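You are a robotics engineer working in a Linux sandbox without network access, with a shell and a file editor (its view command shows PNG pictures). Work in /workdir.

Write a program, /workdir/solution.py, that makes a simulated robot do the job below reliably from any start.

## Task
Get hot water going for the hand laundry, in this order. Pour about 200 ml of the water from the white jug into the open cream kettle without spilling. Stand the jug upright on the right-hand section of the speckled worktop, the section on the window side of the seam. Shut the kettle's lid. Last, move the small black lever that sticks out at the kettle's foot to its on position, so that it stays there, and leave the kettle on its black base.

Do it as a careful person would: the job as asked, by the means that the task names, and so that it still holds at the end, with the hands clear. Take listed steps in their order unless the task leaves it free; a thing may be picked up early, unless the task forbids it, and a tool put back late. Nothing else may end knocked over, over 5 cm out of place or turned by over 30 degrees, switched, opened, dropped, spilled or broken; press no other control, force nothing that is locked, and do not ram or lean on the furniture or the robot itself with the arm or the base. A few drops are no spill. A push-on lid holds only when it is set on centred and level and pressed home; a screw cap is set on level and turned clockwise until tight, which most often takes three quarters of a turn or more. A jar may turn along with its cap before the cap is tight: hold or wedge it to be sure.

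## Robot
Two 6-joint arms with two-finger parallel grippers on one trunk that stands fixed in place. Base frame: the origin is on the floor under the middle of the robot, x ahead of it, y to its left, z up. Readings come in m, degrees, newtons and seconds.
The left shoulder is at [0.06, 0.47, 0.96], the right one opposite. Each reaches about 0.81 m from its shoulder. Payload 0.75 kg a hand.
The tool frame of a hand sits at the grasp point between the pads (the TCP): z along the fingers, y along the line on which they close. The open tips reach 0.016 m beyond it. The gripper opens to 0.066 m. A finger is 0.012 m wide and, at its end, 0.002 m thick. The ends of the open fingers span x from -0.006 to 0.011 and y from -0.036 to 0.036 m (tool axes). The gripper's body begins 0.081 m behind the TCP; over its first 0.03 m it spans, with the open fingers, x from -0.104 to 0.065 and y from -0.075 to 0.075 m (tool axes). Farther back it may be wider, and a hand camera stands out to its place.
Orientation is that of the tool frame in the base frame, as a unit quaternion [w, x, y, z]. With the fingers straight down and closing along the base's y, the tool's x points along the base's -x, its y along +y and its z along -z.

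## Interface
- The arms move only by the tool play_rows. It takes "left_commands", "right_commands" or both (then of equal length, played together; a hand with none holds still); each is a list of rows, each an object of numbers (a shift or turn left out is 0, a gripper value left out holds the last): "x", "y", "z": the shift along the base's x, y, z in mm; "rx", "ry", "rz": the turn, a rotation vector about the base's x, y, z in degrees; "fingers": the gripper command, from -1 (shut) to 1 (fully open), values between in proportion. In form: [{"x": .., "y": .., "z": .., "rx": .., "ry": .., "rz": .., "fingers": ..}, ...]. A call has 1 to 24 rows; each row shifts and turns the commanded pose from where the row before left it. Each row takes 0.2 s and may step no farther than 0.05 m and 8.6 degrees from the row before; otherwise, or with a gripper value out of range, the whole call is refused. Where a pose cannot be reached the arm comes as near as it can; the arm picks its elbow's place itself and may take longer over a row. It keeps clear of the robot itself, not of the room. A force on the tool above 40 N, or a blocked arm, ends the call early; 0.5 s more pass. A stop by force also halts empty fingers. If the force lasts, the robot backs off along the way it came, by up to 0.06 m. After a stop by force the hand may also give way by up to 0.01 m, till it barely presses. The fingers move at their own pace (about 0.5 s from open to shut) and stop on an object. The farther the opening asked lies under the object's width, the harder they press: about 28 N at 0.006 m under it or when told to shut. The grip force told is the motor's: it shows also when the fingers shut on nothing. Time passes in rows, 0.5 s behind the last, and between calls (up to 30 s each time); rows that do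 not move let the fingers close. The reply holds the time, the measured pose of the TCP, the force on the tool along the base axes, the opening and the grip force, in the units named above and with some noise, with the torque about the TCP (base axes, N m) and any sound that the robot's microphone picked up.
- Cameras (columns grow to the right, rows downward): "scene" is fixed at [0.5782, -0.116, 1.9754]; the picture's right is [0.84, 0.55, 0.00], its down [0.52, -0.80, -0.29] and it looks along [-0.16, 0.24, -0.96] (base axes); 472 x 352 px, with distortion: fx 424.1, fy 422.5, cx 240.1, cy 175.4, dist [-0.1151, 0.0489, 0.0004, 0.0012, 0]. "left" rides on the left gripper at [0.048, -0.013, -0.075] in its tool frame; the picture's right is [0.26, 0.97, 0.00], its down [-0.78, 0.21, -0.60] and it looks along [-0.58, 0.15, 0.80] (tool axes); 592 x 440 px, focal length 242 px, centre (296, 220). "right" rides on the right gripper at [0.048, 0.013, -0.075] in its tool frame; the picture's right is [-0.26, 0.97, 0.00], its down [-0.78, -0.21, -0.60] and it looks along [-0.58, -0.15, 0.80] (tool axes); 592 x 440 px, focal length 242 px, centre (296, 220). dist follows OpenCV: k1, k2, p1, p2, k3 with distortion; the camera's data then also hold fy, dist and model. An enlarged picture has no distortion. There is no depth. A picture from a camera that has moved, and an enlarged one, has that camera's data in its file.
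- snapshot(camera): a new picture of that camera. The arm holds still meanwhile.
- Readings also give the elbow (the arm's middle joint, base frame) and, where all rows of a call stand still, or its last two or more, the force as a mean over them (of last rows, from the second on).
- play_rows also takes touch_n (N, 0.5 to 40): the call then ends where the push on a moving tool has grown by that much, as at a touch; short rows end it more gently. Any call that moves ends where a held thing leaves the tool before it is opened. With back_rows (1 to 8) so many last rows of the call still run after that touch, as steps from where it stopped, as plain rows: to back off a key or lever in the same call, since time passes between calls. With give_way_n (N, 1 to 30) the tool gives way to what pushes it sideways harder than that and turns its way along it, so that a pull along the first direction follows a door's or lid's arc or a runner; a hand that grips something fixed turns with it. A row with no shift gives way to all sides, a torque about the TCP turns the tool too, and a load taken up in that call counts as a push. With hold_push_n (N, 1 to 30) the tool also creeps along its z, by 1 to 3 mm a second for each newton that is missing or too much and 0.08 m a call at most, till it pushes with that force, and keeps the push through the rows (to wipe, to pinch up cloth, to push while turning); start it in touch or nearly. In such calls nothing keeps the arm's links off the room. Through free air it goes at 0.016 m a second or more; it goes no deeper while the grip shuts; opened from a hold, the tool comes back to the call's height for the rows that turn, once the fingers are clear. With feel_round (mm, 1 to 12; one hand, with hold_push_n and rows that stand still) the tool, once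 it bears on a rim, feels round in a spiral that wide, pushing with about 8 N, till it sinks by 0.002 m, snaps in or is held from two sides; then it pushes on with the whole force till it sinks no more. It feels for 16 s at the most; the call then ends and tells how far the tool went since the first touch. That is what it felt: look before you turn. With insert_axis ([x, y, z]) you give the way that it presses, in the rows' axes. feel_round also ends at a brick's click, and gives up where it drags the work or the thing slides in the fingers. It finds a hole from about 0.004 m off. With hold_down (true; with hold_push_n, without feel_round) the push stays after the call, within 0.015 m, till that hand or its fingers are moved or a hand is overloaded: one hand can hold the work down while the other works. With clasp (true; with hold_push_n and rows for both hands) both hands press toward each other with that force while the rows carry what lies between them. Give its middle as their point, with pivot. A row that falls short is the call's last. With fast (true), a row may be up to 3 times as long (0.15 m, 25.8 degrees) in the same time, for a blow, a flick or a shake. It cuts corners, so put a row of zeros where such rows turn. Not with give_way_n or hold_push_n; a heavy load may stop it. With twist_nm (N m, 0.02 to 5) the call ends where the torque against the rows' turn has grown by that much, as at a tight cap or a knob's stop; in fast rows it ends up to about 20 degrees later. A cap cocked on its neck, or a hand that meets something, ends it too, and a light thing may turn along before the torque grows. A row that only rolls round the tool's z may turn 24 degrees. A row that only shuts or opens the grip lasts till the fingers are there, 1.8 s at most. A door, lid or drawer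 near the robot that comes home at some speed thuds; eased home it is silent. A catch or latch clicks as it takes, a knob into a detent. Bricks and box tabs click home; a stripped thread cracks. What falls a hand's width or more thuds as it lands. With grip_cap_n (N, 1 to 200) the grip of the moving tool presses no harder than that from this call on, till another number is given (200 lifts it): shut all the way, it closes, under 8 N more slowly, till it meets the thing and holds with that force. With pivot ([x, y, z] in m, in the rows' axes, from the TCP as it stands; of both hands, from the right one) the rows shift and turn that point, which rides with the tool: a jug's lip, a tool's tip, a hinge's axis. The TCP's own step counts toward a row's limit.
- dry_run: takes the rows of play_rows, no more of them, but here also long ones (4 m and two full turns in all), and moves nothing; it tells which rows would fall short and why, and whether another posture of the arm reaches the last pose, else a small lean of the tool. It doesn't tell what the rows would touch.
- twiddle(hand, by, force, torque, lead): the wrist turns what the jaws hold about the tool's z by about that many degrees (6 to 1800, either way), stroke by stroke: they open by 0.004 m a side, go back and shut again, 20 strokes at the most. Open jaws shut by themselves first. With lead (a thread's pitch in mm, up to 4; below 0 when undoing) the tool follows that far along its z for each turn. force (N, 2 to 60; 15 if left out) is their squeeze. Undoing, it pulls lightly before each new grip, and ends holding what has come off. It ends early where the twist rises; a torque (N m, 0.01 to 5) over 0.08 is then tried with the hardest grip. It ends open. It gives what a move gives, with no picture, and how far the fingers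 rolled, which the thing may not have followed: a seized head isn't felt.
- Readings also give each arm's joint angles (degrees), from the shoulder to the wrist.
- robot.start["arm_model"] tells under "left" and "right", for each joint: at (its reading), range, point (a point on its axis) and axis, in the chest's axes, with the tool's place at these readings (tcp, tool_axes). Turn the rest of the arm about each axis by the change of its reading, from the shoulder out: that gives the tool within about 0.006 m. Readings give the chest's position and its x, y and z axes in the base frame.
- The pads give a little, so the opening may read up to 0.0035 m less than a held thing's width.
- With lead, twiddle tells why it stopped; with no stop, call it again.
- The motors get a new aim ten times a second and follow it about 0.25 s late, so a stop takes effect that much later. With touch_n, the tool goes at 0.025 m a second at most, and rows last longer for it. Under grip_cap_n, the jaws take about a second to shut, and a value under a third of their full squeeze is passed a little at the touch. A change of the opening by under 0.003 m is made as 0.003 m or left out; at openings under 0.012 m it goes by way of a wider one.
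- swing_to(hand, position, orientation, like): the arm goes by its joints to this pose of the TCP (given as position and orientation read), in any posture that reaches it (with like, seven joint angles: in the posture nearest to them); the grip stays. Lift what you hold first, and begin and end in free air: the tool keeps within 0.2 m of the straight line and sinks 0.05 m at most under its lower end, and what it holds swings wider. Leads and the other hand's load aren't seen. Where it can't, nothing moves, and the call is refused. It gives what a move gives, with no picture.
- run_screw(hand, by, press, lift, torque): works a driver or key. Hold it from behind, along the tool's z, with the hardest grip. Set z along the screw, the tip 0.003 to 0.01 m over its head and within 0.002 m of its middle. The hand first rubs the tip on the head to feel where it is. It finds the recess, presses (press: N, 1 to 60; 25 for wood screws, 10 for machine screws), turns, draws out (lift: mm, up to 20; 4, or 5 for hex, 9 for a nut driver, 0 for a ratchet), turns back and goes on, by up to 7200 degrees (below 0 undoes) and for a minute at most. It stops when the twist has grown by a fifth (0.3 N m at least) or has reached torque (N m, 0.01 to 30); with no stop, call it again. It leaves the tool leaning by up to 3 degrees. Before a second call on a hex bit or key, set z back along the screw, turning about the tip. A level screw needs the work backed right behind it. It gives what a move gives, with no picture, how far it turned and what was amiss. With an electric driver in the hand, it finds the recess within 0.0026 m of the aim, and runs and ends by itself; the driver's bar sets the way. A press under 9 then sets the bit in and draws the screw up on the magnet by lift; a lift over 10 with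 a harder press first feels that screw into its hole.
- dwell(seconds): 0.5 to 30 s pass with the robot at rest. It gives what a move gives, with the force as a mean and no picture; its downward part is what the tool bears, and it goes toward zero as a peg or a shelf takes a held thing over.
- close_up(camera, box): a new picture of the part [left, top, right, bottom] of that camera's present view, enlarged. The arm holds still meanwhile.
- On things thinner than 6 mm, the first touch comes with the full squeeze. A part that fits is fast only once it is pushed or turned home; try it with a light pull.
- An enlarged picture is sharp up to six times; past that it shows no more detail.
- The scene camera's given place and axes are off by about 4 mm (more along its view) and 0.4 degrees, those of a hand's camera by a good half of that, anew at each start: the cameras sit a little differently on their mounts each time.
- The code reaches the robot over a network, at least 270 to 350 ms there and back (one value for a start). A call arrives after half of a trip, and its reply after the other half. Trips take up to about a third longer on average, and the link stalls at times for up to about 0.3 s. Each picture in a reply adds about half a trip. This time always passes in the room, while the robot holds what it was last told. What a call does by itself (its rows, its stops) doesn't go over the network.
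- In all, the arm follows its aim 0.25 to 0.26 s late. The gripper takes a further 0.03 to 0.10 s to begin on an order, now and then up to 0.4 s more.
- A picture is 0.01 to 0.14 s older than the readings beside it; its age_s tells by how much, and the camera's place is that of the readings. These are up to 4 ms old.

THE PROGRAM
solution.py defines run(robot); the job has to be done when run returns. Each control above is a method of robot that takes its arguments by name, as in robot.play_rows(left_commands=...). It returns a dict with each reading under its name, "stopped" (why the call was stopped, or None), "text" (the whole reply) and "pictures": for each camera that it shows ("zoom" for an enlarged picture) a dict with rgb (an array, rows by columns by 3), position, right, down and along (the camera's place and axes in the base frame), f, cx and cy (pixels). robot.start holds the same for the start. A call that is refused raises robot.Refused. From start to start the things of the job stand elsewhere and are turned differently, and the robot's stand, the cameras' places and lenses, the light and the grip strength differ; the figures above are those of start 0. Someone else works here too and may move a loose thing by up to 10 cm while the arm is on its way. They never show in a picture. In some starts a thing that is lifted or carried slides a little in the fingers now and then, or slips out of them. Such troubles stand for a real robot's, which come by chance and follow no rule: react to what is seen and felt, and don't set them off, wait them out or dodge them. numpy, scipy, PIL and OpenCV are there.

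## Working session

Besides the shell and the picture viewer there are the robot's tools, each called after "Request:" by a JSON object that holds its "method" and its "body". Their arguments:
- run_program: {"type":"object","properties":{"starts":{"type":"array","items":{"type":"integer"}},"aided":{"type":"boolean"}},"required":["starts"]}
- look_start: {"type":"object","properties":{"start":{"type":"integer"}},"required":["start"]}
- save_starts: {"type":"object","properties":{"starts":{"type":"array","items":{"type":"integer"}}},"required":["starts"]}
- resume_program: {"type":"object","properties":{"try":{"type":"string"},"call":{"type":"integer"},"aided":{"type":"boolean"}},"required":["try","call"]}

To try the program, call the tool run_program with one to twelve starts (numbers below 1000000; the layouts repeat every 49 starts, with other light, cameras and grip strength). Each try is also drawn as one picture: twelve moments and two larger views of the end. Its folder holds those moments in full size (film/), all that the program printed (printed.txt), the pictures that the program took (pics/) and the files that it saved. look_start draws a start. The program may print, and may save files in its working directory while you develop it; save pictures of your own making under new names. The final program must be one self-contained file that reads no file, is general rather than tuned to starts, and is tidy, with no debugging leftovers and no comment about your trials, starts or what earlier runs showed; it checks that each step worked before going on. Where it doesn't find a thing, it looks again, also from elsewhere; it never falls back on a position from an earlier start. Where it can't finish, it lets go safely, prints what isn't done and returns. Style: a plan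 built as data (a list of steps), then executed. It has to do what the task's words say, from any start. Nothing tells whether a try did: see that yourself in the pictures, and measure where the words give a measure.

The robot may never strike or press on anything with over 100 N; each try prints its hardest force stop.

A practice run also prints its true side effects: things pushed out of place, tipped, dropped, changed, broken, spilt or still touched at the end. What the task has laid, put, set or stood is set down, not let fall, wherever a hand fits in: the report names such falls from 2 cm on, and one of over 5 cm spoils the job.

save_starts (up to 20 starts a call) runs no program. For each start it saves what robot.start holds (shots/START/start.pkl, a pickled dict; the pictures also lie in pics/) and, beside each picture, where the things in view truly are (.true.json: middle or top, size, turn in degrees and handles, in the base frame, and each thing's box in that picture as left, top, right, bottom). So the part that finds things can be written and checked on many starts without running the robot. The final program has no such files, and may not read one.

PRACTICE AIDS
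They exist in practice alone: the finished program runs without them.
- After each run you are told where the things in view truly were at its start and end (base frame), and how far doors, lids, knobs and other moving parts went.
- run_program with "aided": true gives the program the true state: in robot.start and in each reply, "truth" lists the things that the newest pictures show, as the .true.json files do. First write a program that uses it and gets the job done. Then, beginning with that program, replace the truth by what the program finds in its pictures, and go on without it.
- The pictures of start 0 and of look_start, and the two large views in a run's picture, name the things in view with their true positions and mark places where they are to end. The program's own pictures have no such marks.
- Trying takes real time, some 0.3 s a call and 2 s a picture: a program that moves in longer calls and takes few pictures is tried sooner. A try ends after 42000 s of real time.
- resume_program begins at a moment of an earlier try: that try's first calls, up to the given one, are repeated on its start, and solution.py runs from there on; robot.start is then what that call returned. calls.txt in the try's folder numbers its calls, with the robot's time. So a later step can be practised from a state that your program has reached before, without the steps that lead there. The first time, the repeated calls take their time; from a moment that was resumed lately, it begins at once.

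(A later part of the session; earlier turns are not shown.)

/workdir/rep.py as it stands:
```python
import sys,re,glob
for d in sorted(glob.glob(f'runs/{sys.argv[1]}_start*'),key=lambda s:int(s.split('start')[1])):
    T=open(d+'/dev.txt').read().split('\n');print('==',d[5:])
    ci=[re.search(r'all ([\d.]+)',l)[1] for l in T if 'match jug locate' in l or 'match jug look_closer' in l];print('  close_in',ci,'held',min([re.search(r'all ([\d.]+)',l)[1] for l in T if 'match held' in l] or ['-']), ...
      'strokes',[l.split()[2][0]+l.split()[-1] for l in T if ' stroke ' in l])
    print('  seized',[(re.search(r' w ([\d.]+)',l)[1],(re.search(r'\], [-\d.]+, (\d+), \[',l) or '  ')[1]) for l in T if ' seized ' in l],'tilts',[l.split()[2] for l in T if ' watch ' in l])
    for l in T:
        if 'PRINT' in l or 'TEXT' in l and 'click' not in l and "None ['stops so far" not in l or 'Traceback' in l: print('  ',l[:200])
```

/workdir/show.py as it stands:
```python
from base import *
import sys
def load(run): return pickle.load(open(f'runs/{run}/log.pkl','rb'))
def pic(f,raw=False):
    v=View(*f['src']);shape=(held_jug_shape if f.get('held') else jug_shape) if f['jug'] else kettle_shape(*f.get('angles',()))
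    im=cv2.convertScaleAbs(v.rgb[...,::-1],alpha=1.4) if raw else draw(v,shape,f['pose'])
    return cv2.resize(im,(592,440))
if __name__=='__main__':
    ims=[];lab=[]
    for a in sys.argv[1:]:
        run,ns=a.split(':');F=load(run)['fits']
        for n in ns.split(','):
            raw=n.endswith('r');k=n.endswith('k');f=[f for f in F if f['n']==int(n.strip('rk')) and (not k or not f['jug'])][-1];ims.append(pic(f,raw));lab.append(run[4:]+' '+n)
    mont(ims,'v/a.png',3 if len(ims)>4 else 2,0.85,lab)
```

Request:
{"method": "run_program", "body": {"starts": [12,18,8,20,22,23,24,27,28,29,30,31], "aided": true}}

```text
start 12: the program ran to its end; ended at 331 s after 145 calls; force stops 0; side effects: none; picture: runs/020_start12/film.png
truly, at the start (base frame, m): white jug middle [0.521, -0.04, 0.843], turned 61.0 degrees; kettle middle [0.57, 0.196, 0.884], turned -90.0 degrees; wash cupboard worktop top [0.559, -0.062, 0.77], turned -90.0 degrees; kettle lid middle [0.571, 0.174, 1.042], turned to 81.8 degrees (shut 0.0, open 82.0); kettle switch middle [0.473, 0.172, 0.808], turned to 0.0 degrees (shut 0.0, open 14.0)
truly, at the end (base frame, m): white jug middle [0.407, -0.043, 0.843], turned 96.0 degrees; kettle middle [0.57, 0.196, 0.884], turned -90.0 degrees; wash cupboard worktop top [0.559, -0.062, 0.77], turned -90.0 degrees; kettle lid middle [0.571, 0.224, 0.985], turned to -0.0 degrees (shut 0.0, open 82.0); kettle switch middle [0.474, 0.173, 0.799], turned to 14.0 degrees (shut 0.0, open 14.0); bar of soap middle [0.398, 0.745, 0.824], turned -90.0 degrees
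truly, parts that move: kettle lid turns from 0 (shut) to 82 (open) degrees: 81.8 at the start, -0 to 81.8 on the way, -0 at the end; kettle switch turns from 0 (shut) to 14 (open) degrees: 0 at the start, 0 to 14 on the way, 14 at the end; shampoo bottle flip lid turns from 0 (shut) to 150 (open) degrees: -0 at the start, -0 to -0 on the way, -0 at the end; wash cupboard drawer slides from 0 (shut) to 415 (open) mm: 0 at the start, 0 to 0 on the way, 0 at the end; shower gel bottle flip lid turns from 0 (shut) to 150 (open) degrees: -0 at the start, -0 to -0 on the way, -0 at the end; spray bottle trigger turns from 0 (shut) to 20 (open) degrees: -0 at the start, -0 to -0 on the way, -0 at the end; top drawer unit drawer slides from 0 (shut) to 415 (open) mm: 0 at the start, 0 to 0 on the way, 0 at the end; second drawer unit drawer slides from 0 (shut) to 415 (open) mm: 0 at the start, 0 to 0 on the way, 0 at the end
Done: 211 ml poured, jug stood down, lid shut, kettle on.
ml 289 78

start 18: the program ran to its end; ended at 426 s after 181 calls; force stops 0; side effects: none; picture: runs/020_start18/film.png
truly, at the start (base frame, m): white jug middle [0.525, -0.026, 0.843], turned 67.0 degrees; kettle middle [0.57, 0.196, 0.884], turned -90.0 degrees; wash cupboard worktop top [0.559, -0.062, 0.77], turned -90.0 degrees; kettle lid middle [0.571, 0.174, 1.042], turned to 81.8 degrees (shut 0.0, open 82.0); kettle switch middle [0.473, 0.172, 0.808], turned to 0.0 degrees (shut 0.0, open 14.0)
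truly, at the end (base frame, m): white jug middle [0.447, -0.038, 0.843], turned 110.0 degrees; kettle middle [0.57, 0.196, 0.884], turned -90.0 degrees; wash cupboard worktop top [0.559, -0.062, 0.77], turned -90.0 degrees; kettle lid middle [0.571, 0.224, 0.985], turned to -0.0 degrees (shut 0.0, open 82.0); kettle switch middle [0.474, 0.172, 0.799], turned to 14.0 degrees (shut 0.0, open 14.0); bar of soap middle [0.398, 0.745, 0.824], turned -90.0 degrees
truly, parts that move: kettle lid turns from 0 (shut) to 82 (open) degrees: 81.8 at the start, -0 to 81.8 on the way, -0 at the end; kettle switch turns from 0 (shut) to 14 (open) degrees: 0 at the start, 0 to 14 on the way, 14 at the end; shampoo bottle flip lid turns from 0 (shut) to 150 (open) degrees: -0 at the start, -0 to -0 on the way, -0 at the end; shower gel bottle flip lid turns from 0 (shut) to 150 (open) degrees: -0 at the start, -0 to -0 on the way, -0 at the end; wash cupboard drawer slides from 0 (shut) to 415 (open) mm: 0 at the start, 0 to 0 on the way, 0 at the end; top drawer unit drawer slides from 0 (shut) to 415 (open) mm: 0 at the start, 0 to 0 on the way, 0 at the end; spray bottle trigger turns from 0 (shut) to 20 (open) degrees: -0 at the start, -0 to -0 on the way, -0 at the end; second drawer unit drawer slides from 0 (shut) to 415 (open) mm: 0 at the start, 0 to 0 on the way, 0 at the end
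Could not take the jug by its handle: the fingers did not close on the jug as they should
Done: 205 ml poured, jug stood down, lid shut, kettle on.
ml 260 55

start 8: the program ran to its end; ended at 306 s after 134 calls; force stops 0; side effects: none; picture: runs/020_start8/film.png
truly, at the start (base frame, m): white jug middle [0.434, -0.036, 0.843], turned -44.0 degrees; kettle middle [0.57, 0.196, 0.884], turned -90.0 degrees; wash cupboard worktop top [0.559, -0.062, 0.77], turned -90.0 degrees; kettle lid middle [0.571, 0.174, 1.042], turned to 81.8 degrees (shut 0.0, open 82.0); kettle switch middle [0.473, 0.172, 0.808], turned to 0.0 degrees (shut 0.0, open 14.0)
truly, at the end (base frame, m): white jug middle [0.434, -0.05, 0.843], turned 97.0 degrees; kettle middle [0.57, 0.196, 0.884], turned -90.0 degrees; wash cupboard worktop top [0.559, -0.062, 0.77], turned -90.0 degrees; kettle lid middle [0.571, 0.224, 0.985], turned to -0.0 degrees (shut 0.0, open 82.0); kettle switch middle [0.474, 0.173, 0.799], turned to 14.0 degrees (shut 0.0, open 14.0); bar of soap middle [0.398, 0.745, 0.824], turned -90.0 degrees
truly, parts that move: kettle lid turns from 0 (shut) to 82 (open) degrees: 81.8 at the start, -0 to 81.8 on the way, -0 at the end; kettle switch turns from 0 (shut) to 14 (open) degrees: 0 at the start, 0 to 14 on the way, 14 at the end; wash cupboard drawer slides from 0 (shut) to 415 (open) mm: 0 at the start, 0 to 0 on the way, 0 at the end; shampoo bottle flip lid turns from 0 (shut) to 150 (open) degrees: -0 at the start, -0 to -0 on the way, -0 at the end; spray bottle trigger turns from 0 (shut) to 20 (open) degrees: -0 at the start, -0 to -0 on the way, -0 at the end; top drawer unit drawer slides from 0 (shut) to 415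 (open) mm: 0 at the start, 0 to 0 on the way, 0 at the end
Done: 195 ml poured, jug stood down, lid shut, kettle on.
ml 250 55

start 20: the program ran to its end; ended at 322 s after 144 calls; force stops 0; side effects: none; picture: runs/020_start20/film.png
truly, at the start (base frame, m): white jug middle [0.359, -0.066, 0.843], turned 170.0 degrees; kettle middle [0.52, 0.196, 0.884], turned -90.0 degrees; wash cupboard worktop top [0.509, -0.062, 0.77], turned -90.0 degrees; kettle lid middle [0.521, 0.174, 1.042], turned to 81.8 degrees (shut 0.0, open 82.0); kettle switch middle [0.423, 0.172, 0.808], turned to 0.0 degrees (shut 0.0, open 14.0); body butter jar middle [0.69, 0.23, 1.395], turned -90.0 degrees
truly, at the end (base frame, m): white jug middle [0.412, -0.046, 0.843], turned 101.0 degrees; kettle middle [0.52, 0.196, 0.884], turned -90.0 degrees; wash cupboard worktop top [0.509, -0.062, 0.77], turned -90.0 degrees; kettle lid middle [0.521, 0.224, 0.985], turned to -0.0 degrees (shut 0.0, open 82.0); kettle switch middle [0.425, 0.173, 0.799], turned to 14.0 degrees (shut 0.0, open 14.0); spray bottle trigger middle [0.677, 0.474, 0.995], turned to -0.0 degrees (shut 0.0, open 20.0); bar of soap middle [0.348, 0.745, 0.824], turned -90.0 degrees; soap dish middle [0.348, 0.745, 0.812], turned -90.0 degrees; lid middle [0.7, 0.56, 0.971], turned -90.0 degrees
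truly, parts that move: kettle lid turns from 0 (shut) to 82 (open) degrees: 81.8 at the start, -0 to 81.8 on the way, -0 at the end; kettle switch turns from 0 (shut) to 14 (open) degrees: 0 at the start, 0 to 14 on the way, 14 at the end; spray bottle trigger turns from 0 (shut) to 20 (open) degrees: -0 at the start, -0 to -0 on the way, -0 at the end; shampoo bottle flip lid turns from 0 (shut) to 150 (open) degrees: -0 at the start, -0 to -0 on the way, -0 at the end; shower gel bottle flip lid turns from 0 (shut) to 150 (open) degrees: -0 at the start, -0 to -0 on the way, -0 at the end; wash cupboard drawer slides from 0 (shut) to 415 (open) mm: 0 at the start, 0 to 0 on the way, 0 at the end; top drawer unit drawer slides from 0 (shut) to 415 (open) mm: 0 at the start, 0 to 0 on the way, 0 at the end; second drawer unit drawer slides from 0 (shut) to 415 (open) mm: 0 at the start, 0 to 0 on the way, 0 at the end
Done: 195 ml poured, jug stood down, lid shut, kettle on.
ml 255 60

start 22: the program ran to its end; ended at 293 s after 130 calls; force stops 0; side effects: none; picture: runs/020_start22/film.png
truly, at the start (base frame, m): white jug middle [0.496, -0.032, 0.843], turned 111.0 degrees; kettle middle [0.57, 0.196, 0.884], turned -90.0 degrees; wash cupboard worktop top [0.559, -0.062, 0.77], turned -90.0 degrees; kettle lid middle [0.571, 0.174, 1.042], turned to 81.8 degrees (shut 0.0, open 82.0); kettle switch middle [0.473, 0.172, 0.808], turned to 0.0 degrees (shut 0.0, open 14.0)
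truly, at the end (base frame, m): white jug middle [0.432, -0.044, 0.843], turned 101.0 degrees; kettle middle [0.57, 0.196, 0.884], turned -90.0 degrees; wash cupboard worktop top [0.559, -0.062, 0.77], turned -90.0 degrees; kettle lid middle [0.571, 0.224, 0.985], turned to -0.0 degrees (shut 0.0, open 82.0); kettle switch middle [0.475, 0.173, 0.799], turned to 14.0 degrees (shut 0.0, open 14.0); bar of soap middle [0.398, 0.745, 0.824], turned -90.0 degrees
truly, parts that move: kettle lid turns from 0 (shut) to 82 (open) degrees: 81.8 at the start, -0 to 81.8 on the way, -0 at the end; kettle switch turns from 0 (shut) to 14 (open) degrees: 0 at the start, 0 to 14 on the way, 14 at the end; shampoo bottle flip lid turns from 0 (shut) to 150 (open) degrees: -0 at the start, -0 to -0 on the way, -0 at the end; shower gel bottle flip lid turns from 0 (shut) to 150 (open) degrees: -0 at the start, -0 to -0 on the way, -0 at the end; wash cupboard drawer slides from 0 (shut) to 415 (open) mm: 0 at the start, 0 to 0 on the way, 0 at the end; spray bottle trigger turns from 0 (shut) to 20 (open) degrees: -0 at the start, -0 to -0 on the way, -0 at the end; top drawer unit drawer slides from 0 (shut) to 415 (open) mm: 0 at the start, 0 to 0 on the way, 0 at the end
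Done: 213 ml poured, jug stood down, lid shut, kettle on.
ml 286 73

start 23: the program ran to its end; ended at 294 s after 132 calls; force stops 0; side effects: none; picture: runs/020_start23/film.png
truly, at the start (base frame, m): white jug middle [0.525, -0.041, 0.843], turned 82.0 degrees; kettle middle [0.57, 0.196, 0.884], turned -90.0 degrees; wash cupboard worktop top [0.559, -0.062, 0.77], turned -90.0 degrees; kettle lid middle [0.571, 0.174, 1.042], turned to 81.8 degrees (shut 0.0, open 82.0); kettle switch middle [0.473, 0.172, 0.808], turned to 0.0 degrees (shut 0.0, open 14.0)
truly, at the end (base frame, m): white jug middle [0.408, -0.045, 0.843], turned 98.0 degrees; kettle middle [0.57, 0.196, 0.884], turned -90.0 degrees; wash cupboard worktop top [0.559, -0.062, 0.77], turned -90.0 degrees; kettle lid middle [0.571, 0.224, 0.985], turned to -0.0 degrees (shut 0.0, open 82.0); kettle switch middle [0.474, 0.173, 0.799], turned to 14.0 degrees (shut 0.0, open 14.0); bar of soap middle [0.398, 0.745, 0.824], turned -90.0 degrees
truly, parts that move: kettle lid turns from 0 (shut) to 82 (open) degrees: 81.8 at the start, -0 to 81.8 on the way, -0 at the end; kettle switch turns from 0 (shut) to 14 (open) degrees: 0 at the start, 0 to 14 on the way, 14 at the end; shampoo bottle flip lid turns from 0 (shut) to 150 (open) degrees: -0 at the start, -0 to -0 on the way, -0 at the end; wash cupboard drawer slides from 0 (shut) to 415 (open) mm: 0 at the start, 0 to 0 on the way, 0 at the end; spray bottle trigger turns from 0 (shut) to 20 (open) degrees: -0 at the start, -0 to -0 on the way, -0 at the end; top drawer unit drawer slides from 0 (shut) to 415 (open) mm: 0 at the start, 0 to 0 on the way, 0 at the end
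Done: 198 ml poured, jug stood down, lid shut, kettle on.
ml 281 83

start 24: the program ran to its end; ended at 349 s after 149 calls; force stops 0; side effects: none; picture: runs/020_start24/film.png
truly, at the start (base frame, m): white jug middle [0.477, 0.025, 0.843], turned -63.0 degrees; kettle middle [0.52, 0.246, 0.884], turned -90.0 degrees; wash cupboard worktop top [0.509, -0.012, 0.77], turned -90.0 degrees; kettle lid middle [0.521, 0.224, 1.042], turned to 81.8 degrees (shut 0.0, open 82.0); kettle switch middle [0.423, 0.222, 0.808], turned to 0.0 degrees (shut 0.0, open 14.0); body butter jar middle [0.69, 0.28, 1.395], turned -90.0 degrees
truly, at the end (base frame, m): white jug middle [0.429, 0.004, 0.843], turned 107.0 degrees; kettle middle [0.52, 0.246, 0.884], turned -90.0 degrees; wash cupboard worktop top [0.509, -0.012, 0.77], turned -90.0 degrees; kettle lid middle [0.521, 0.274, 0.985], turned to -0.0 degrees (shut 0.0, open 82.0); kettle switch middle [0.425, 0.222, 0.799], turned to 14.0 degrees (shut 0.0, open 14.0); spray bottle trigger middle [0.677, 0.524, 0.995], turned to -0.0 degrees (shut 0.0, open 20.0)
truly, parts that move: kettle lid turns from 0 (shut) to 82 (open) degrees: 81.8 at the start, -0 to 81.8 on the way, -0 at the end; kettle switch turns from 0 (shut) to 14 (open) degrees: 0 at the start, 0 to 14 on the way, 14 at the end; spray bottle trigger turns from 0 (shut) to 20 (open) degrees: -0 at the start, -0 to -0 on the way, -0 at the end; shampoo bottle flip lid turns from 0 (shut) to 150 (open) degrees: -0 at the start, -0 to -0 on the way, -0 at the end; wash cupboard drawer slides from 0 (shut) to 415 (open) mm: 0 at the start, 0 to 0 on the way, 0 at the end; top drawer unit drawer slides from 0 (shut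) to 415 (open) mm: 0 at the start, 0 to 0 on the way, 0 at the end
Done: 200 ml poured, jug stood down, lid shut, kettle on.
ml 287 87

start 27: the program ran to its end; ended at 304 s after 133 calls; force stops 0; side effects: none; picture: runs/020_start27/film.png
truly, at the start (base frame, m): white jug middle [0.446, 0.012, 0.843], turned 71.0 degrees; kettle middle [0.57, 0.246, 0.884], turned -90.0 degrees; wash cupboard worktop top [0.559, -0.012, 0.77], turned -90.0 degrees; kettle lid middle [0.571, 0.224, 1.042], turned to 81.8 degrees (shut 0.0, open 82.0); kettle switch middle [0.473, 0.222, 0.808], turned to 0.0 degrees (shut 0.0, open 14.0)
truly, at the end (base frame, m): white jug middle [0.431, 0.005, 0.843], turned 106.0 degrees; kettle middle [0.57, 0.246, 0.884], turned -90.0 degrees; wash cupboard worktop top [0.559, -0.012, 0.77], turned -90.0 degrees; kettle lid middle [0.571, 0.274, 0.985], turned to -0.0 degrees (shut 0.0, open 82.0); kettle switch middle [0.474, 0.223, 0.799], turned to 14.0 degrees (shut 0.0, open 14.0)
truly, parts that move: kettle lid turns from 0 (shut) to 82 (open) degrees: 81.8 at the start, -0 to 81.8 on the way, -0 at the end; kettle switch turns from 0 (shut) to 14 (open) degrees: 0 at the start, 0 to 14 on the way, 14 at the end; wash cupboard drawer slides from 0 (shut) to 415 (open) mm: 0 at the start, 0 to 0 on the way, 0 at the end; shampoo bottle flip lid turns from 0 (shut) to 150 (open) degrees: -0 at the start, -0 to -0 on the way, -0 at the end; shower gel bottle flip lid turns from 0 (shut) to 150 (open) degrees: -0 at the start, -0 to -0 on the way, -0 at the end; spray bottle trigger turns from 0 (shut) to 20 (open) degrees: -0 at the start, -0 to -0 on the way, -0 at the end; top drawer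 unit drawer slides from 0 (shut) to 415 (open) mm: 0 at the start, 0 to 0 on the way, 0 at the end
Done: 210 ml poured, jug stood down, lid shut, kettle on.
ml 270 60

start 28: the program ran to its end; ended at 305 s after 131 calls; force stops 0; side effects: none; picture: runs/020_start28/film.png
truly, at the start (base frame, m): white jug middle [0.504, -0.032, 0.843], turned 77.0 degrees; kettle middle [0.52, 0.196, 0.884], turned -90.0 degrees; wash cupboard worktop top [0.509, -0.062, 0.77], turned -90.0 degrees; kettle lid middle [0.521, 0.174, 1.042], turned to 81.8 degrees (shut 0.0, open 82.0); kettle switch middle [0.423, 0.172, 0.808], turned to 0.0 degrees (shut 0.0, open 14.0); body butter jar middle [0.69, 0.23, 1.395], turned -90.0 degrees
truly, at the end (base frame, m): white jug middle [0.43, -0.043, 0.843], turned 98.0 degrees; kettle middle [0.52, 0.196, 0.884], turned -90.0 degrees; wash cupboard worktop top [0.509, -0.062, 0.77], turned -90.0 degrees; kettle lid middle [0.521, 0.224, 0.985], turned to -0.0 degrees (shut 0.0, open 82.0); kettle switch middle [0.425, 0.173, 0.799], turned to 14.0 degrees (shut 0.0, open 14.0); spray bottle trigger middle [0.677, 0.474, 0.995], turned to -0.0 degrees (shut 0.0, open 20.0); bar of soap middle [0.348, 0.745, 0.824], turned -90.0 degrees; lid middle [0.7, 0.56, 0.971], turned -90.0 degrees; soap dish middle [0.348, 0.745, 0.812], turned -90.0 degrees
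truly, parts that move: kettle lid turns from 0 (shut) to 82 (open) degrees: 81.8 at the start, -0 to 81.8 on the way, -0 at the end; kettle switch turns from 0 (shut) to 14 (open) degrees: 0 at the start, 0 to 14 on the way, 14 at the end; spray bottle trigger turns from 0 (shut) to 20 (open) degrees: -0 at the start, -0 to -0 on the way, -0 at the end; shampoo bottle flip lid turns from 0 (shut) to 150 (open) degrees: -0 at the start, -0 to -0 on the way, -0 at the end; shower gel bottle flip lid turns from 0 (shut) to 150 (open) degrees: -0 at the start, -0 to -0 on the way, -0 at the end; wash cupboard drawer slides from 0 (shut) to 415 (open) mm: 0 at the start, 0 to 0 on the way, 0 at the end; top drawer unit drawer slides from 0 (shut) to 415 (open) mm: 0 at the start, 0 to 0 on the way, 0 at the end; second drawer unit drawer slides from 0 (shut) to 415 (open) mm: 0 at the start, 0 to 0 on the way, 0 at the end
Done: 195 ml poured, jug stood down, lid shut, kettle on.
ml 269 74

start 29: the program ran to its end; ended at 318 s after 139 calls; force stops 0; side effects: none; picture: runs/020_start29/film.png
truly, at the start (base frame, m): white jug middle [0.369, 0.005, 0.843], turned 7.0 degrees; kettle middle [0.52, 0.246, 0.884], turned -90.0 degrees; wash cupboard worktop top [0.509, -0.012, 0.77], turned -90.0 degrees; kettle lid middle [0.521, 0.224, 1.042], turned to 81.8 degrees (shut 0.0, open 82.0); kettle switch middle [0.423, 0.222, 0.808], turned to 0.0 degrees (shut 0.0, open 14.0)
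truly, at the end (base frame, m): white jug middle [0.435, 0.006, 0.843], turned 108.0 degrees; kettle middle [0.52, 0.246, 0.884], turned -90.0 degrees; wash cupboard worktop top [0.509, -0.012, 0.77], turned -90.0 degrees; kettle lid middle [0.521, 0.274, 0.985], turned to -0.0 degrees (shut 0.0, open 82.0); kettle switch middle [0.425, 0.222, 0.799], turned to 14.0 degrees (shut 0.0, open 14.0); spray bottle trigger middle [0.677, 0.524, 0.995], turned to -0.0 degrees (shut 0.0, open 20.0)
truly, parts that move: kettle lid turns from 0 (shut) to 82 (open) degrees: 81.8 at the start, -0 to 81.8 on the way, -0 at the end; kettle switch turns from 0 (shut) to 14 (open) degrees: 0 at the start, 0 to 14 on the way, 14 at the end; wash cupboard drawer slides from 0 (shut) to 415 (open) mm: 0 at the start, 0 to 0 on the way, 0 at the end; shower gel bottle flip lid turns from 0 (shut) to 150 (open) degrees: -0 at the start, -0 to -0 on the way, -0 at the end; shampoo bottle flip lid turns from 0 (shut) to 150 (open) degrees: -0 at the start, -0 to -0 on the way, -0 at the end; top drawer unit drawer slides from 0 (shut) to 415 (open) mm: 0 at the start, 0 to 0 on the way, 0 at the end; spray bottle trigger turns from 0 (shut) to 20 (open) degrees: -0 at the start, -0 to -0 on the way, -0 at the end
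Done: 203 ml poured, jug stood down, lid shut, kettle on.
ml 289 86

start 30: the program ran to its end; ended at 319 s after 139 calls; force stops 0; side effects: none; picture: runs/020_start30/film.png
truly, at the start (base frame, m): white jug middle [0.321, 0.097, 0.843], turned 21.0 degrees; kettle middle [0.52, 0.246, 0.884], turned -90.0 degrees; wash cupboard worktop top [0.509, -0.012, 0.77], turned -90.0 degrees; kettle lid middle [0.521, 0.224, 1.042], turned to 81.8 degrees (shut 0.0, open 82.0); kettle switch middle [0.423, 0.222, 0.808], turned to 0.0 degrees (shut 0.0, open 14.0)
truly, at the end (base frame, m): white jug middle [0.438, 0.009, 0.843], turned 105.0 degrees; kettle middle [0.52, 0.246, 0.884], turned -90.0 degrees; wash cupboard worktop top [0.509, -0.012, 0.77], turned -90.0 degrees; kettle lid middle [0.521, 0.274, 0.985], turned to -0.0 degrees (shut 0.0, open 82.0); kettle switch middle [0.425, 0.223, 0.799], turned to 14.0 degrees (shut 0.0, open 14.0); spray bottle trigger middle [0.677, 0.524, 0.995], turned to -0.0 degrees (shut 0.0, open 20.0)
truly, parts that move: kettle lid turns from 0 (shut) to 82 (open) degrees: 81.8 at the start, -0 to 81.8 on the way, -0 at the end; kettle switch turns from 0 (shut) to 14 (open) degrees: 0 at the start, 0 to 14 on the way, 14 at the end; spray bottle trigger turns from 0 (shut) to 20 (open) degrees: -0 at the start, -0 to -0 on the way, -0 at the end; wash cupboard drawer slides from 0 (shut) to 415 (open) mm: 0 at the start, 0 to 0 on the way, 0 at the end; top drawer unit drawer slides from 0 (shut) to 415 (open) mm: 0 at the start, 0 to 0 on the way, 0 at the end; shampoo bottle flip lid turns from 0 (shut) to 150 (open) degrees: -0 at the start, -0 to -0 on the way, -0 at the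 end; shower gel bottle flip lid turns from 0 (shut) to 150 (open) degrees: -0 at the start, -0 to -0 on the way, -0 at the end; second drawer unit drawer slides from 0 (shut) to 415 (open) mm: 0 at the start, 0 to 0 on the way, 0 at the end
Done: 214 ml poured, jug stood down, lid shut, kettle on.
ml 283 69

start 31: the program ran to its end; ended at 305 s after 139 calls; force stops 0; side effects: none; picture: runs/020_start31/film.png
truly, at the start (base frame, m): white jug middle [0.521, -0.049, 0.843], turned 79.0 degrees; kettle middle [0.57, 0.196, 0.884], turned -90.0 degrees; wash cupboard worktop top [0.559, -0.062, 0.77], turned -90.0 degrees; kettle lid middle [0.571, 0.174, 1.042], turned to 81.8 degrees (shut 0.0, open 82.0); kettle switch middle [0.473, 0.172, 0.808], turned to 0.0 degrees (shut 0.0, open 14.0)
truly, at the end (base frame, m): white jug middle [0.442, -0.049, 0.843], turned 107.0 degrees; kettle middle [0.57, 0.196, 0.884], turned -90.0 degrees; wash cupboard worktop top [0.559, -0.062, 0.77], turned -90.0 degrees; kettle lid middle [0.571, 0.224, 0.985], turned to -0.0 degrees (shut 0.0, open 82.0); kettle switch middle [0.475, 0.173, 0.799], turned to 14.0 degrees (shut 0.0, open 14.0); bar of soap middle [0.398, 0.745, 0.824], turned -90.0 degrees
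truly, parts that move: kettle lid turns from 0 (shut) to 82 (open) degrees: 81.8 at the start, -0 to 81.8 on the way, -0 at the end; kettle switch turns from 0 (shut) to 14 (open) degrees: 0 at the start, 0 to 14 on the way, 14 at the end; shower gel bottle flip lid turns from 0 (shut) to 150 (open) degrees: -0 at the start, -0 to -0 on the way, -0 at the end; wash cupboard drawer slides from 0 (shut) to 415 (open) mm: 0 at the start, 0 to 0 on the way, 0 at the end; spray bottle trigger turns from 0 (shut) to 20 (open) degrees: -0 at the start, -0 to -0 on the way, -0 at the end; top drawer unit drawer slides from 0 (shut) to 415 (open) mm: 0 at the start, 0 to 0 on the way, 0 at the end
Done: 197 ml poured, jug stood down, lid shut, kettle on.
ml 266 69
```

```bash
cd /workdir && python rep.py 020; python gauge.py $(ls runs | grep ^020_); cat wet.py; grep -E 'locate|look_closer|found jug|PRINT|grip' runs/020_start18/dev.txt runs/020_start12/dev.txt | cut -c1-200
```

```text
== 020_start8
  close_in ['0.90', '0.90', '0.90'] held 0.67 levels ['252', '248', 'None', '55'] strokes ['r148']
  seized [('0.0046', '0'), ('0.0084', '0')] tilts ['26.5', '41.6', '55.9', '56.0', '76.5', '76.6', '24.5']
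   134 PRINT Done: 195 ml poured, jug stood down, lid shut, kettle on.
== 020_start12
  close_in ['0.96', '0.90', '0.89', '0.90'] held 0.71 levels ['290', '288', '77', '79'] strokes ['r45']
  seized [('0.0048', '0'), ('0.0092', '0')] tilts ['26.8', '41.0', '54.9', '54.5', '73.3', '74.0', '74.0', '25.4']
   145 PRINT Done: 211 ml poured, jug stood down, lid shut, kettle on.
== 020_start18
  close_in ['0.97', '0.85', '0.90', '0.95', '0.92', '0.92', '0.94'] held 0.72 levels ['262', '258', '260', '256', '55', '55'] strokes ['r37']
  seized [('0.005', '1'), ('0.0085', '0')] tilts ['26.6', '41.1', '54.8', '54.5', '75.5', '76.8', '76.7', '25.1']
   67 PRINT Could not take the jug by its handle: the fingers did not close on the jug as they should
   181 PRINT Done: 205 ml poured, jug stood down, lid shut, kettle on.
== 020_start20
  close_in ['0.82', '0.90', '0.92'] held 0.70 levels ['256', '254', '59', '62'] strokes ['r-65']
  seized [('0.007', '3'), ('0.0097', '0')] tilts ['26.2', '41.4', '55.2', '55.1', '76.5', '76.5', '24.8']
   144 PRINT Done: 195 ml poured, jug stood down, lid shut, kettle on.
== 020_start22
  close_in ['0.90', '0.93', '0.95'] held 0.77 levels ['288', '284', '70', '77'] strokes ['r-6']
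  seized [('0.006', '4'), ('0.008', '1')] tilts ['26.1', '40.9', '54.9', '54.6', '73.1', '73.8', '73.7', '25.7']
   130 PRINT Done: 213 ml poured, jug stood down, lid shut, kettle on.
== 020_start23
  close_in ['0.94', '0.88', '0.98'] held 0.68 levels ['282', '280', '83', '83'] strokes ['r24']
  seized [('0.0036', '3'), ('0.0086', '0')] tilts ['27.6', '40.2', '55.6', '55.3', '74.2', '74.0', '25.8']
   132 PRINT Done: 198 ml poured, jug stood down, lid shut, kettle on.
== 020_start24
  close_in ['0.95', '0.95', '0.88', '0.96'] held 0.66 levels ['290', '284', 'None', '87'] strokes ['r126']
  seized [('0.0061', '2'), ('0.0087', '1')] tilts ['26.7', '41.5', '56.1', '55.6', '72.2', '75.0', '75.4', '23.6']
   26    TEXT None ['right hand out of reach, approached as far as the arm can: row 16 (row 16: the arm is stretched; short by 0.004 m and 3.0 degrees)']
   27    TEXT None ['right hand out of reach, approached as far as the arm can: row 1 (row 1: the arm is stretched; short by 0.003 m and 1.0 degrees)']
   149 PRINT Done: 200 ml poured, jug stood down, lid shut, kettle on.
== 020_start27
  close_in ['0.88', '0.91', '0.96'] held 0.69 levels ['270', '270', '60', '60'] strokes ['r33']
  seized [('0.0067', '0'), ('0.0086', '0')] tilts ['26.5', '40.7', '55.4', '55.1', '74.5', '74.5', '75.5', '75.5', '24.5']
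   133 PRINT Done: 210 ml poured, jug stood down, lid shut, kettle on.
== 020_start28
  close_in ['0.97', '0.93', '0.96'] held 0.69 levels ['270', '268', '75', '73'] strokes ['r28']
  seized [('0.0064', '1'), ('0.0096', '1')] tilts ['26.5', '41.7', '55.4', '55.1', '74.9', '74.9', '24.2']
   131 PRINT Done: 195 ml poured, jug stood down, lid shut, kettle on.
== 020_start29
  close_in ['0.98', '0.91', '0.95'] held 0.76 levels ['290', '288', '85', '87'] strokes ['l98']
  seized [('0.0057', '1'), ('0.0084', '1')] tilts ['25.1', '41.1', '55.3', '55.2', '73.5', '74.4', '24.3']
   139 PRINT Done: 203 ml poured, jug stood down, lid shut, kettle on.
== 020_start30
  close_in ['0.95', '0.90', '0.94'] held 0.70 levels ['280', '286', '70', '68'] strokes ['l84']
  seized [('0.0043', '4'), ('0.0083', '0')] tilts ['25.8', '41.2', '55.1', '54.7', '73.6', '74.6', '74.6', '25.0']
   139 PRINT Done: 214 ml poured, jug stood down, lid shut, kettle on.
== 020_start31
  close_in ['0.97', '0.91', '0.94'] held 0.73 levels ['266', '266', '70', '68'] strokes ['r26']
  seized [('0.0053', '0'), ('0.0087', '0')] tilts ['25.4', '42.2', '55.6', '55.3', '75.3', '75.4', '24.3']
   139 PRINT Done: 197 ml poured, jug stood down, lid shut, kettle on.
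020_start12 [(33.5, 609), (33.2, 589)]
020_start18 [(34.2, 635), (34.2, 636)]
020_start20 [(34.3, 638), (34.1, 636)]
020_start22 [(33.8, 657), (34.3, 653)]
020_start23 [(36.0, 667), (34.0, 616)]
020_start24 [(40.1, 846), (34.9, 614)]
020_start27 [(34.3, 647), (34.3, 651)]
020_start28 [(34.4, 637), (33.7, 639)]
020_start29 [(33.7, 647), (33.8, 647)]
020_start30 [(34.2, 652), (34.2, 653)]
020_start31 [(33.7, 641), (33.8, 641)]
020_start8 [(34.0, 610), (34.5, 609)]
import sys,pickle,cv2,numpy as np
def floors(run): return [e for e in pickle.load(open(f'runs/{run}/log.pkl','rb'))['extra'] if e[0]=='floor']
def L(e): return np.log(e[2][0]['rgb'].astype(np.float32).mean(2)+5)
def wet(a,b):
    d=L(b)-L(a);d=cv2.GaussianBlur(d,(0,0),1.3);d=d-cv2.medianBlur((d*400+128).clip(0,255).astype(np.uint8),31).astype(np.float32)/400+128/400
    ok=cv2.erode(((L(a)>np.log(110))&(L(b)>np.log(100))).astype(np.uint8),np.ones((7,7)))>0
    ok[-30:,280:400]=0;ok[:,:16]=0
    d=-d*ok;m=d>0.018
    return (d*m).sum(),cv2.connectedComponents(m.astype(np.uint8))[0]-1,np.clip(d*3000,0,255).astype(np.uint8)
if __name__=='__main__':
    ref=floors(sys.argv[1])[-2];ims=[]
    for r in sys.argv[1:]:
        s,n,im=wet(ref,floors(r)[-1]);print(r,round(s,1),n);cv2.putText(im,r,(5,20),0,.6,255,1);ims.append(im)
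    while len(ims)%3: ims.append(0*ims[0])
    cv2.imwrite('v/a.png',np.vstack([np.hstack(ims[i:i+3]) for i in range(0,len(ims),3)]))
runs/020_start18/dev.txt:6 found jug [ 0.516 -0.035  0.77 ] 68 true [-1.4  9.6 -0.5  0.   0.   0.7]
runs/020_start18/dev.txt:8       . ['travel', 'locate'] 14 r p [ 524. -118.  964.] lag [-2.1 -3.5 -5.6 -0.5  0.6 -0.3] F [-15.  -9.  -2.] w 0.05
runs/020_start18/dev.txt:9   match jug locate [ 7.6 -8.3  1.2 -0.9 -2.8  1.5] all 0.97 body 1.00 rim 0.95
runs/020_start18/dev.txt:14       . ['grip', 'close_in'] 1 r p [561. -78. 899.] lag [-3.4 -1.5 -7.1 -0.2  0.5  0.4] F [-12.  -9.   2.] w 0.005
runs/020_start18/dev.txt:30       . ['grip', 'let_go'] 1 r p [492. -62. 894.] lag [-0.5 -1.2 -2.8  0.2  0.5 -0.1] F [-3. -3.  4.] w 0.0501
runs/020_start18/dev.txt:37 found jug [ 0.435 -0.047  0.77 ] 93 true [-0.8  9.5 -0.5  0.   0.   0.7]
runs/020_start18/dev.txt:45       . ['travel', 'locate'] 24 l p [ 232.  192. 1084.] lag [-109.4  165.4  185.5   -8.    55.9   41.4] F [-1. -2.  7.] w 0.05
runs/020_start18/dev.txt:46       . ['travel', 'locate'] 16 l p [339.  28. 902.] lag [-2.2  1.3  3.   0.6  0.8 -0.5] F [-0. -3.  5.] w 0.05
runs/020_start18/dev.txt:47   match jug locate [-15.2 -37.2   5.5   4.2  -1.7  -1.4] all 0.85 body 0.71 handle 0.93
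runs/020_start18/dev.txt:48       . ['locate', 'take_jug'] 2 l p [302.  36. 890.] lag [-0.1  0.6 -9.   2.4  1.1 -0.8] F [  2. -10.  -6.] w 0.05
runs/020_start18/dev.txt:52 found jug [ 0.435 -0.047  0.77 ] 93 true [-0.8  9.5 -0.5  0.   0.   0.7]
runs/020_start18/dev.txt:53       . ['travel', 'locate'] 24 l p [ 204.  178. 1096.] lag [-120.1  195.9  189.4   -7.9   61.4   38.7] F [-1.  0.  5.] w 0.05
runs/020_start18/dev.txt:54       . ['travel', 'locate'] 16 l p [324. -14. 909.] lag [-0.3  3.6  2.9  0.5  1.1  0.2] F [-1. -2.  5.] w 0.05
runs/020_start18/dev.txt:55   match jug locate [ 0.3 -0.9  6.2 -0.9 -2.  -4.5] all 0.90 body 0.95 handle 0.83
runs/020_start18/dev.txt:56       . ['look_closer', 'take_jug'] 3 l p [375.  -6. 908.] lag [-4.   4.9 -1.8  1.5  1.  -0.3] F [-6. 12.  5.] w 0.05
runs/020_start18/dev.txt:57   match jug look_closer [-1.3  4.  -6.2  0.2 -0.1 -0.1] all 0.95 body 1.00 handle 0.88
runs/020_start18/dev.txt:61       . ['grip', 'close_in'] 1 l p [416. -20. 914.] lag [-3.7  1.4  3.3 -0.   0.7 -0.9] F [-5. 10.  6.] w 0.0174
runs/020_start18/dev.txt:63       . ['grip', 'let_go'] 1 l p [416. -20. 912.] lag [-3.2  0.6 -1.   0.9  0.9 -0.9] F [-2.  2.  3.] w 0.0503
runs/020_start18/dev.txt:67 PRINT Could not take the jug by its handle: the fingers did not close on the jug as they should
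runs/020_start18/dev.txt:71 found jug [ 0.436 -0.049  0.77 ] 93 true [-0.9  8.9 -0.5  0.   0.   0.8]
runs/020_start18/dev.txt:79       . ['travel', 'locate'] 24 l p [ 232.  192. 1083.] lag [-110.1  164.8  184.7   -8.2   55.7   41.5] F [ 1. -2.  6.] w 0.05
runs/020_start18/dev.txt:80       . ['travel', 'locate'] 16 l p [340.  30. 904.] lag [-1.6  2.9  5.6  0.4  0.9 -0.1] F [ 0. -3.  4.] w 0.05
runs/020_start18/dev.txt:81   match jug locate [-18.1 -37.8   6.    3.8  -3.1  -4.8] all 0.92 body 0.96 handle 0.90
runs/020_start18/dev.txt:82       . ['locate', 'take_jug'] 2 l p [304.  37. 892.] lag [ 1.4  1.  -6.9  1.8  1.1 -0.8] F [ 2. -8. -4.] w 0.05
runs/020_start18/dev.txt:86 found jug [ 0.436 -0.049  0.77 ] 93 true [-1.   8.9 -0.5  0.   0.   0.8]
runs/020_start18/dev.txt:87       . ['travel', 'locate'] 24 l p [ 205.  184. 1098.] lag [-118.3  195.4  193.4   -7.3   63.2   42.8] F [ 0. -1.  7.] w 0.05
runs/020_start18/dev.txt:88       . ['travel', 'locate'] 17 l p [322. -10. 907.] lag [-1.5  1.9  2.8  0.3  0.8  0. ] F [-0. -3.  4.] w 0.05
runs/020_start18/dev.txt:89   match jug locate [ 1.5 -1.4  4.5 -0.6 -0.8 -1.3] all 0.92 body 0.96 handle 0.87
runs/020_start18/dev.txt:90       . ['look_closer', 'take_jug'] 4 l p [375.  -7. 906.] lag [-4.7  2.2 -2.3  1.   1.4 -0.8] F [-6. 13.  7.] w 0.05
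runs/020_start18/dev.txt:91   match jug look_closer [ 0.2  4.9 -4.9  0.3 -0.1  0.1] all 0.94 body 0.99 handle 0.88
runs/020_start18/dev.txt:95       . ['grip', 'close_in'] 1 l p [416. -17. 909.] lag [-4.9  2.1 -1.4 -0.1  1.2 -0.7] F [-4.  8.  5.] w 0.0085
runs/020_start18/dev.txt:136       . ['grip', 'let_go'] 1 l p [420. -19. 913.] lag [-1.2  1.6 -1.3  1.2  1.1 -0.8] F [-3. 11.  6.] w 0.0498
runs/020_start18/dev.txt:144 found jug [ 0.453 -0.048  0.77 ] 110 true [-0.9  9.6 -0.5  0.   0.   0.5]
runs/020_start18/dev.txt:181 PRINT Done: 205 ml poured, jug stood down, lid shut, kettle on.
runs/020_start12/dev.txt:6 found jug [ 0.506 -0.068  0.77 ] 60 true [ -4.9 -10.1  -0.5   0.    0.   -0.8]
runs/020_start12/dev.txt:8       . ['travel', 'locate'] 16 r p [ 436. -114.  970.] lag [-1.7 -5.4  0.3  0.1  0.3  0. ] F [ 0. -1.  5.] w 0.0499
runs/020_start12/dev.txt:9   match jug locate [ 8.2 14.4  7.9  2.3  0.4 -0.6] all 0.96 body 0.97 rim 0.94
runs/020_start12/dev.txt:16       . ['grip', 'close_in'] 1 r p [458. -48. 904.] lag [-4.8 -1.5 -4.8 -0.   0.6  0.2] F [-16. -11.   1.] w 0.0048
runs/020_start12/dev.txt:31       . ['grip', 'let_go'] 1 r p [397. -90. 905.] lag [-0.5 -1.  -0.2  0.1  0.9 -0. ] F [-8. -5.  2.] w 0.0495
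runs/020_start12/dev.txt:38 found jug [ 0.438 -0.066  0.77 ] 109 true [ -5.3 -10.2  -0.5   0.    0.   -0.7]
runs/020_start12/dev.txt:46       . ['travel', 'locate'] 24 l p [ 196.  155. 1088.] lag [-130.9  177.7  189.   -10.5   60.    20.7] F [-1. 12. -6.] w 0.0499
runs/020_start12/dev.txt:47       . ['travel', 'locate'] 13 l p [327. -15. 898.] lag [ 0.2  7.6 -1.2  1.2  1.6  0.1] F [-2. 16.  6.] w 0.0499
runs/020_start12/dev.txt:48   match jug locate [ 10.9  52.7 -14.9   4.8   2.8   5.5] all 0.90 body 0.93 handle 0.76
runs/020_start12/dev.txt:49       . ['locate', 'take_jug'] 2 l p [287. -21. 896.] lag [ 0.2  3.5 -2.4  0.9  1.5 -0.7] F [ 2. -5.  3.] w 0.0499
runs/020_start12/dev.txt:53 found jug [ 0.438 -0.066  0.77 ] 110 true [ -5.4 -10.1  -0.5   0.    0.   -0.2]
runs/020_start12/dev.txt:54       . ['travel', 'locate'] 24 l p [ 208.  159. 1081.] lag [-132.7  150.9  188.8  -16.1   54.9   20.5] F [-2. 13. -5.] w 0.0499
runs/020_start12/dev.txt:55       . ['travel', 'locate'] 12 l p [340.  17. 893.] lag [-1.4  8.5  1.   0.9  1.7  0.1] F [-4. 15.  7.] w 0.0499
runs/020_start12/dev.txt:56   match jug locate [ 1.4 -1.7 -2.  -0.1  0.2 -0.2] all 0.89 body 0.97 handle 0.79
runs/020_start12/dev.txt:57       . ['look_closer', 'take_jug'] 3 l p [388.  31. 889.] lag [-2.7  5.3  0.6  0.9  1.4 -0.4] F [-3.  7.  6.] w 0.0499
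runs/020_start12/dev.txt:58   match jug look_closer [ 2.2 -3.3  2.2 -0.5 -0.3  0.2] all 0.90 body 0.95 handle 0.84
runs/020_start12/dev.txt:62       . ['grip', 'close_in'] 1 l p [431.  38. 893.] lag [-2.4  3.9  1.4 -1.2  0.6 -0.4] F [-3. 10.  7.] w 0.0092
runs/020_start12/dev.txt:102       . ['grip', 'let_go'] 1 l p [416.  37. 891.] lag [-4.4  2.2 -1.9  0.8  0.8 -0.7] F [ 0. -2.  2.] w 0.0495
runs/020_start12/dev.txt:110 found jug [ 0.404 -0.074  0.77 ] 96 true [ -5.2 -10.7  -0.5   0.    0.    0. ]
runs/020_start12/dev.txt:145 PRINT Done: 211 ml poured, jug stood down, lid shut, kettle on.
```

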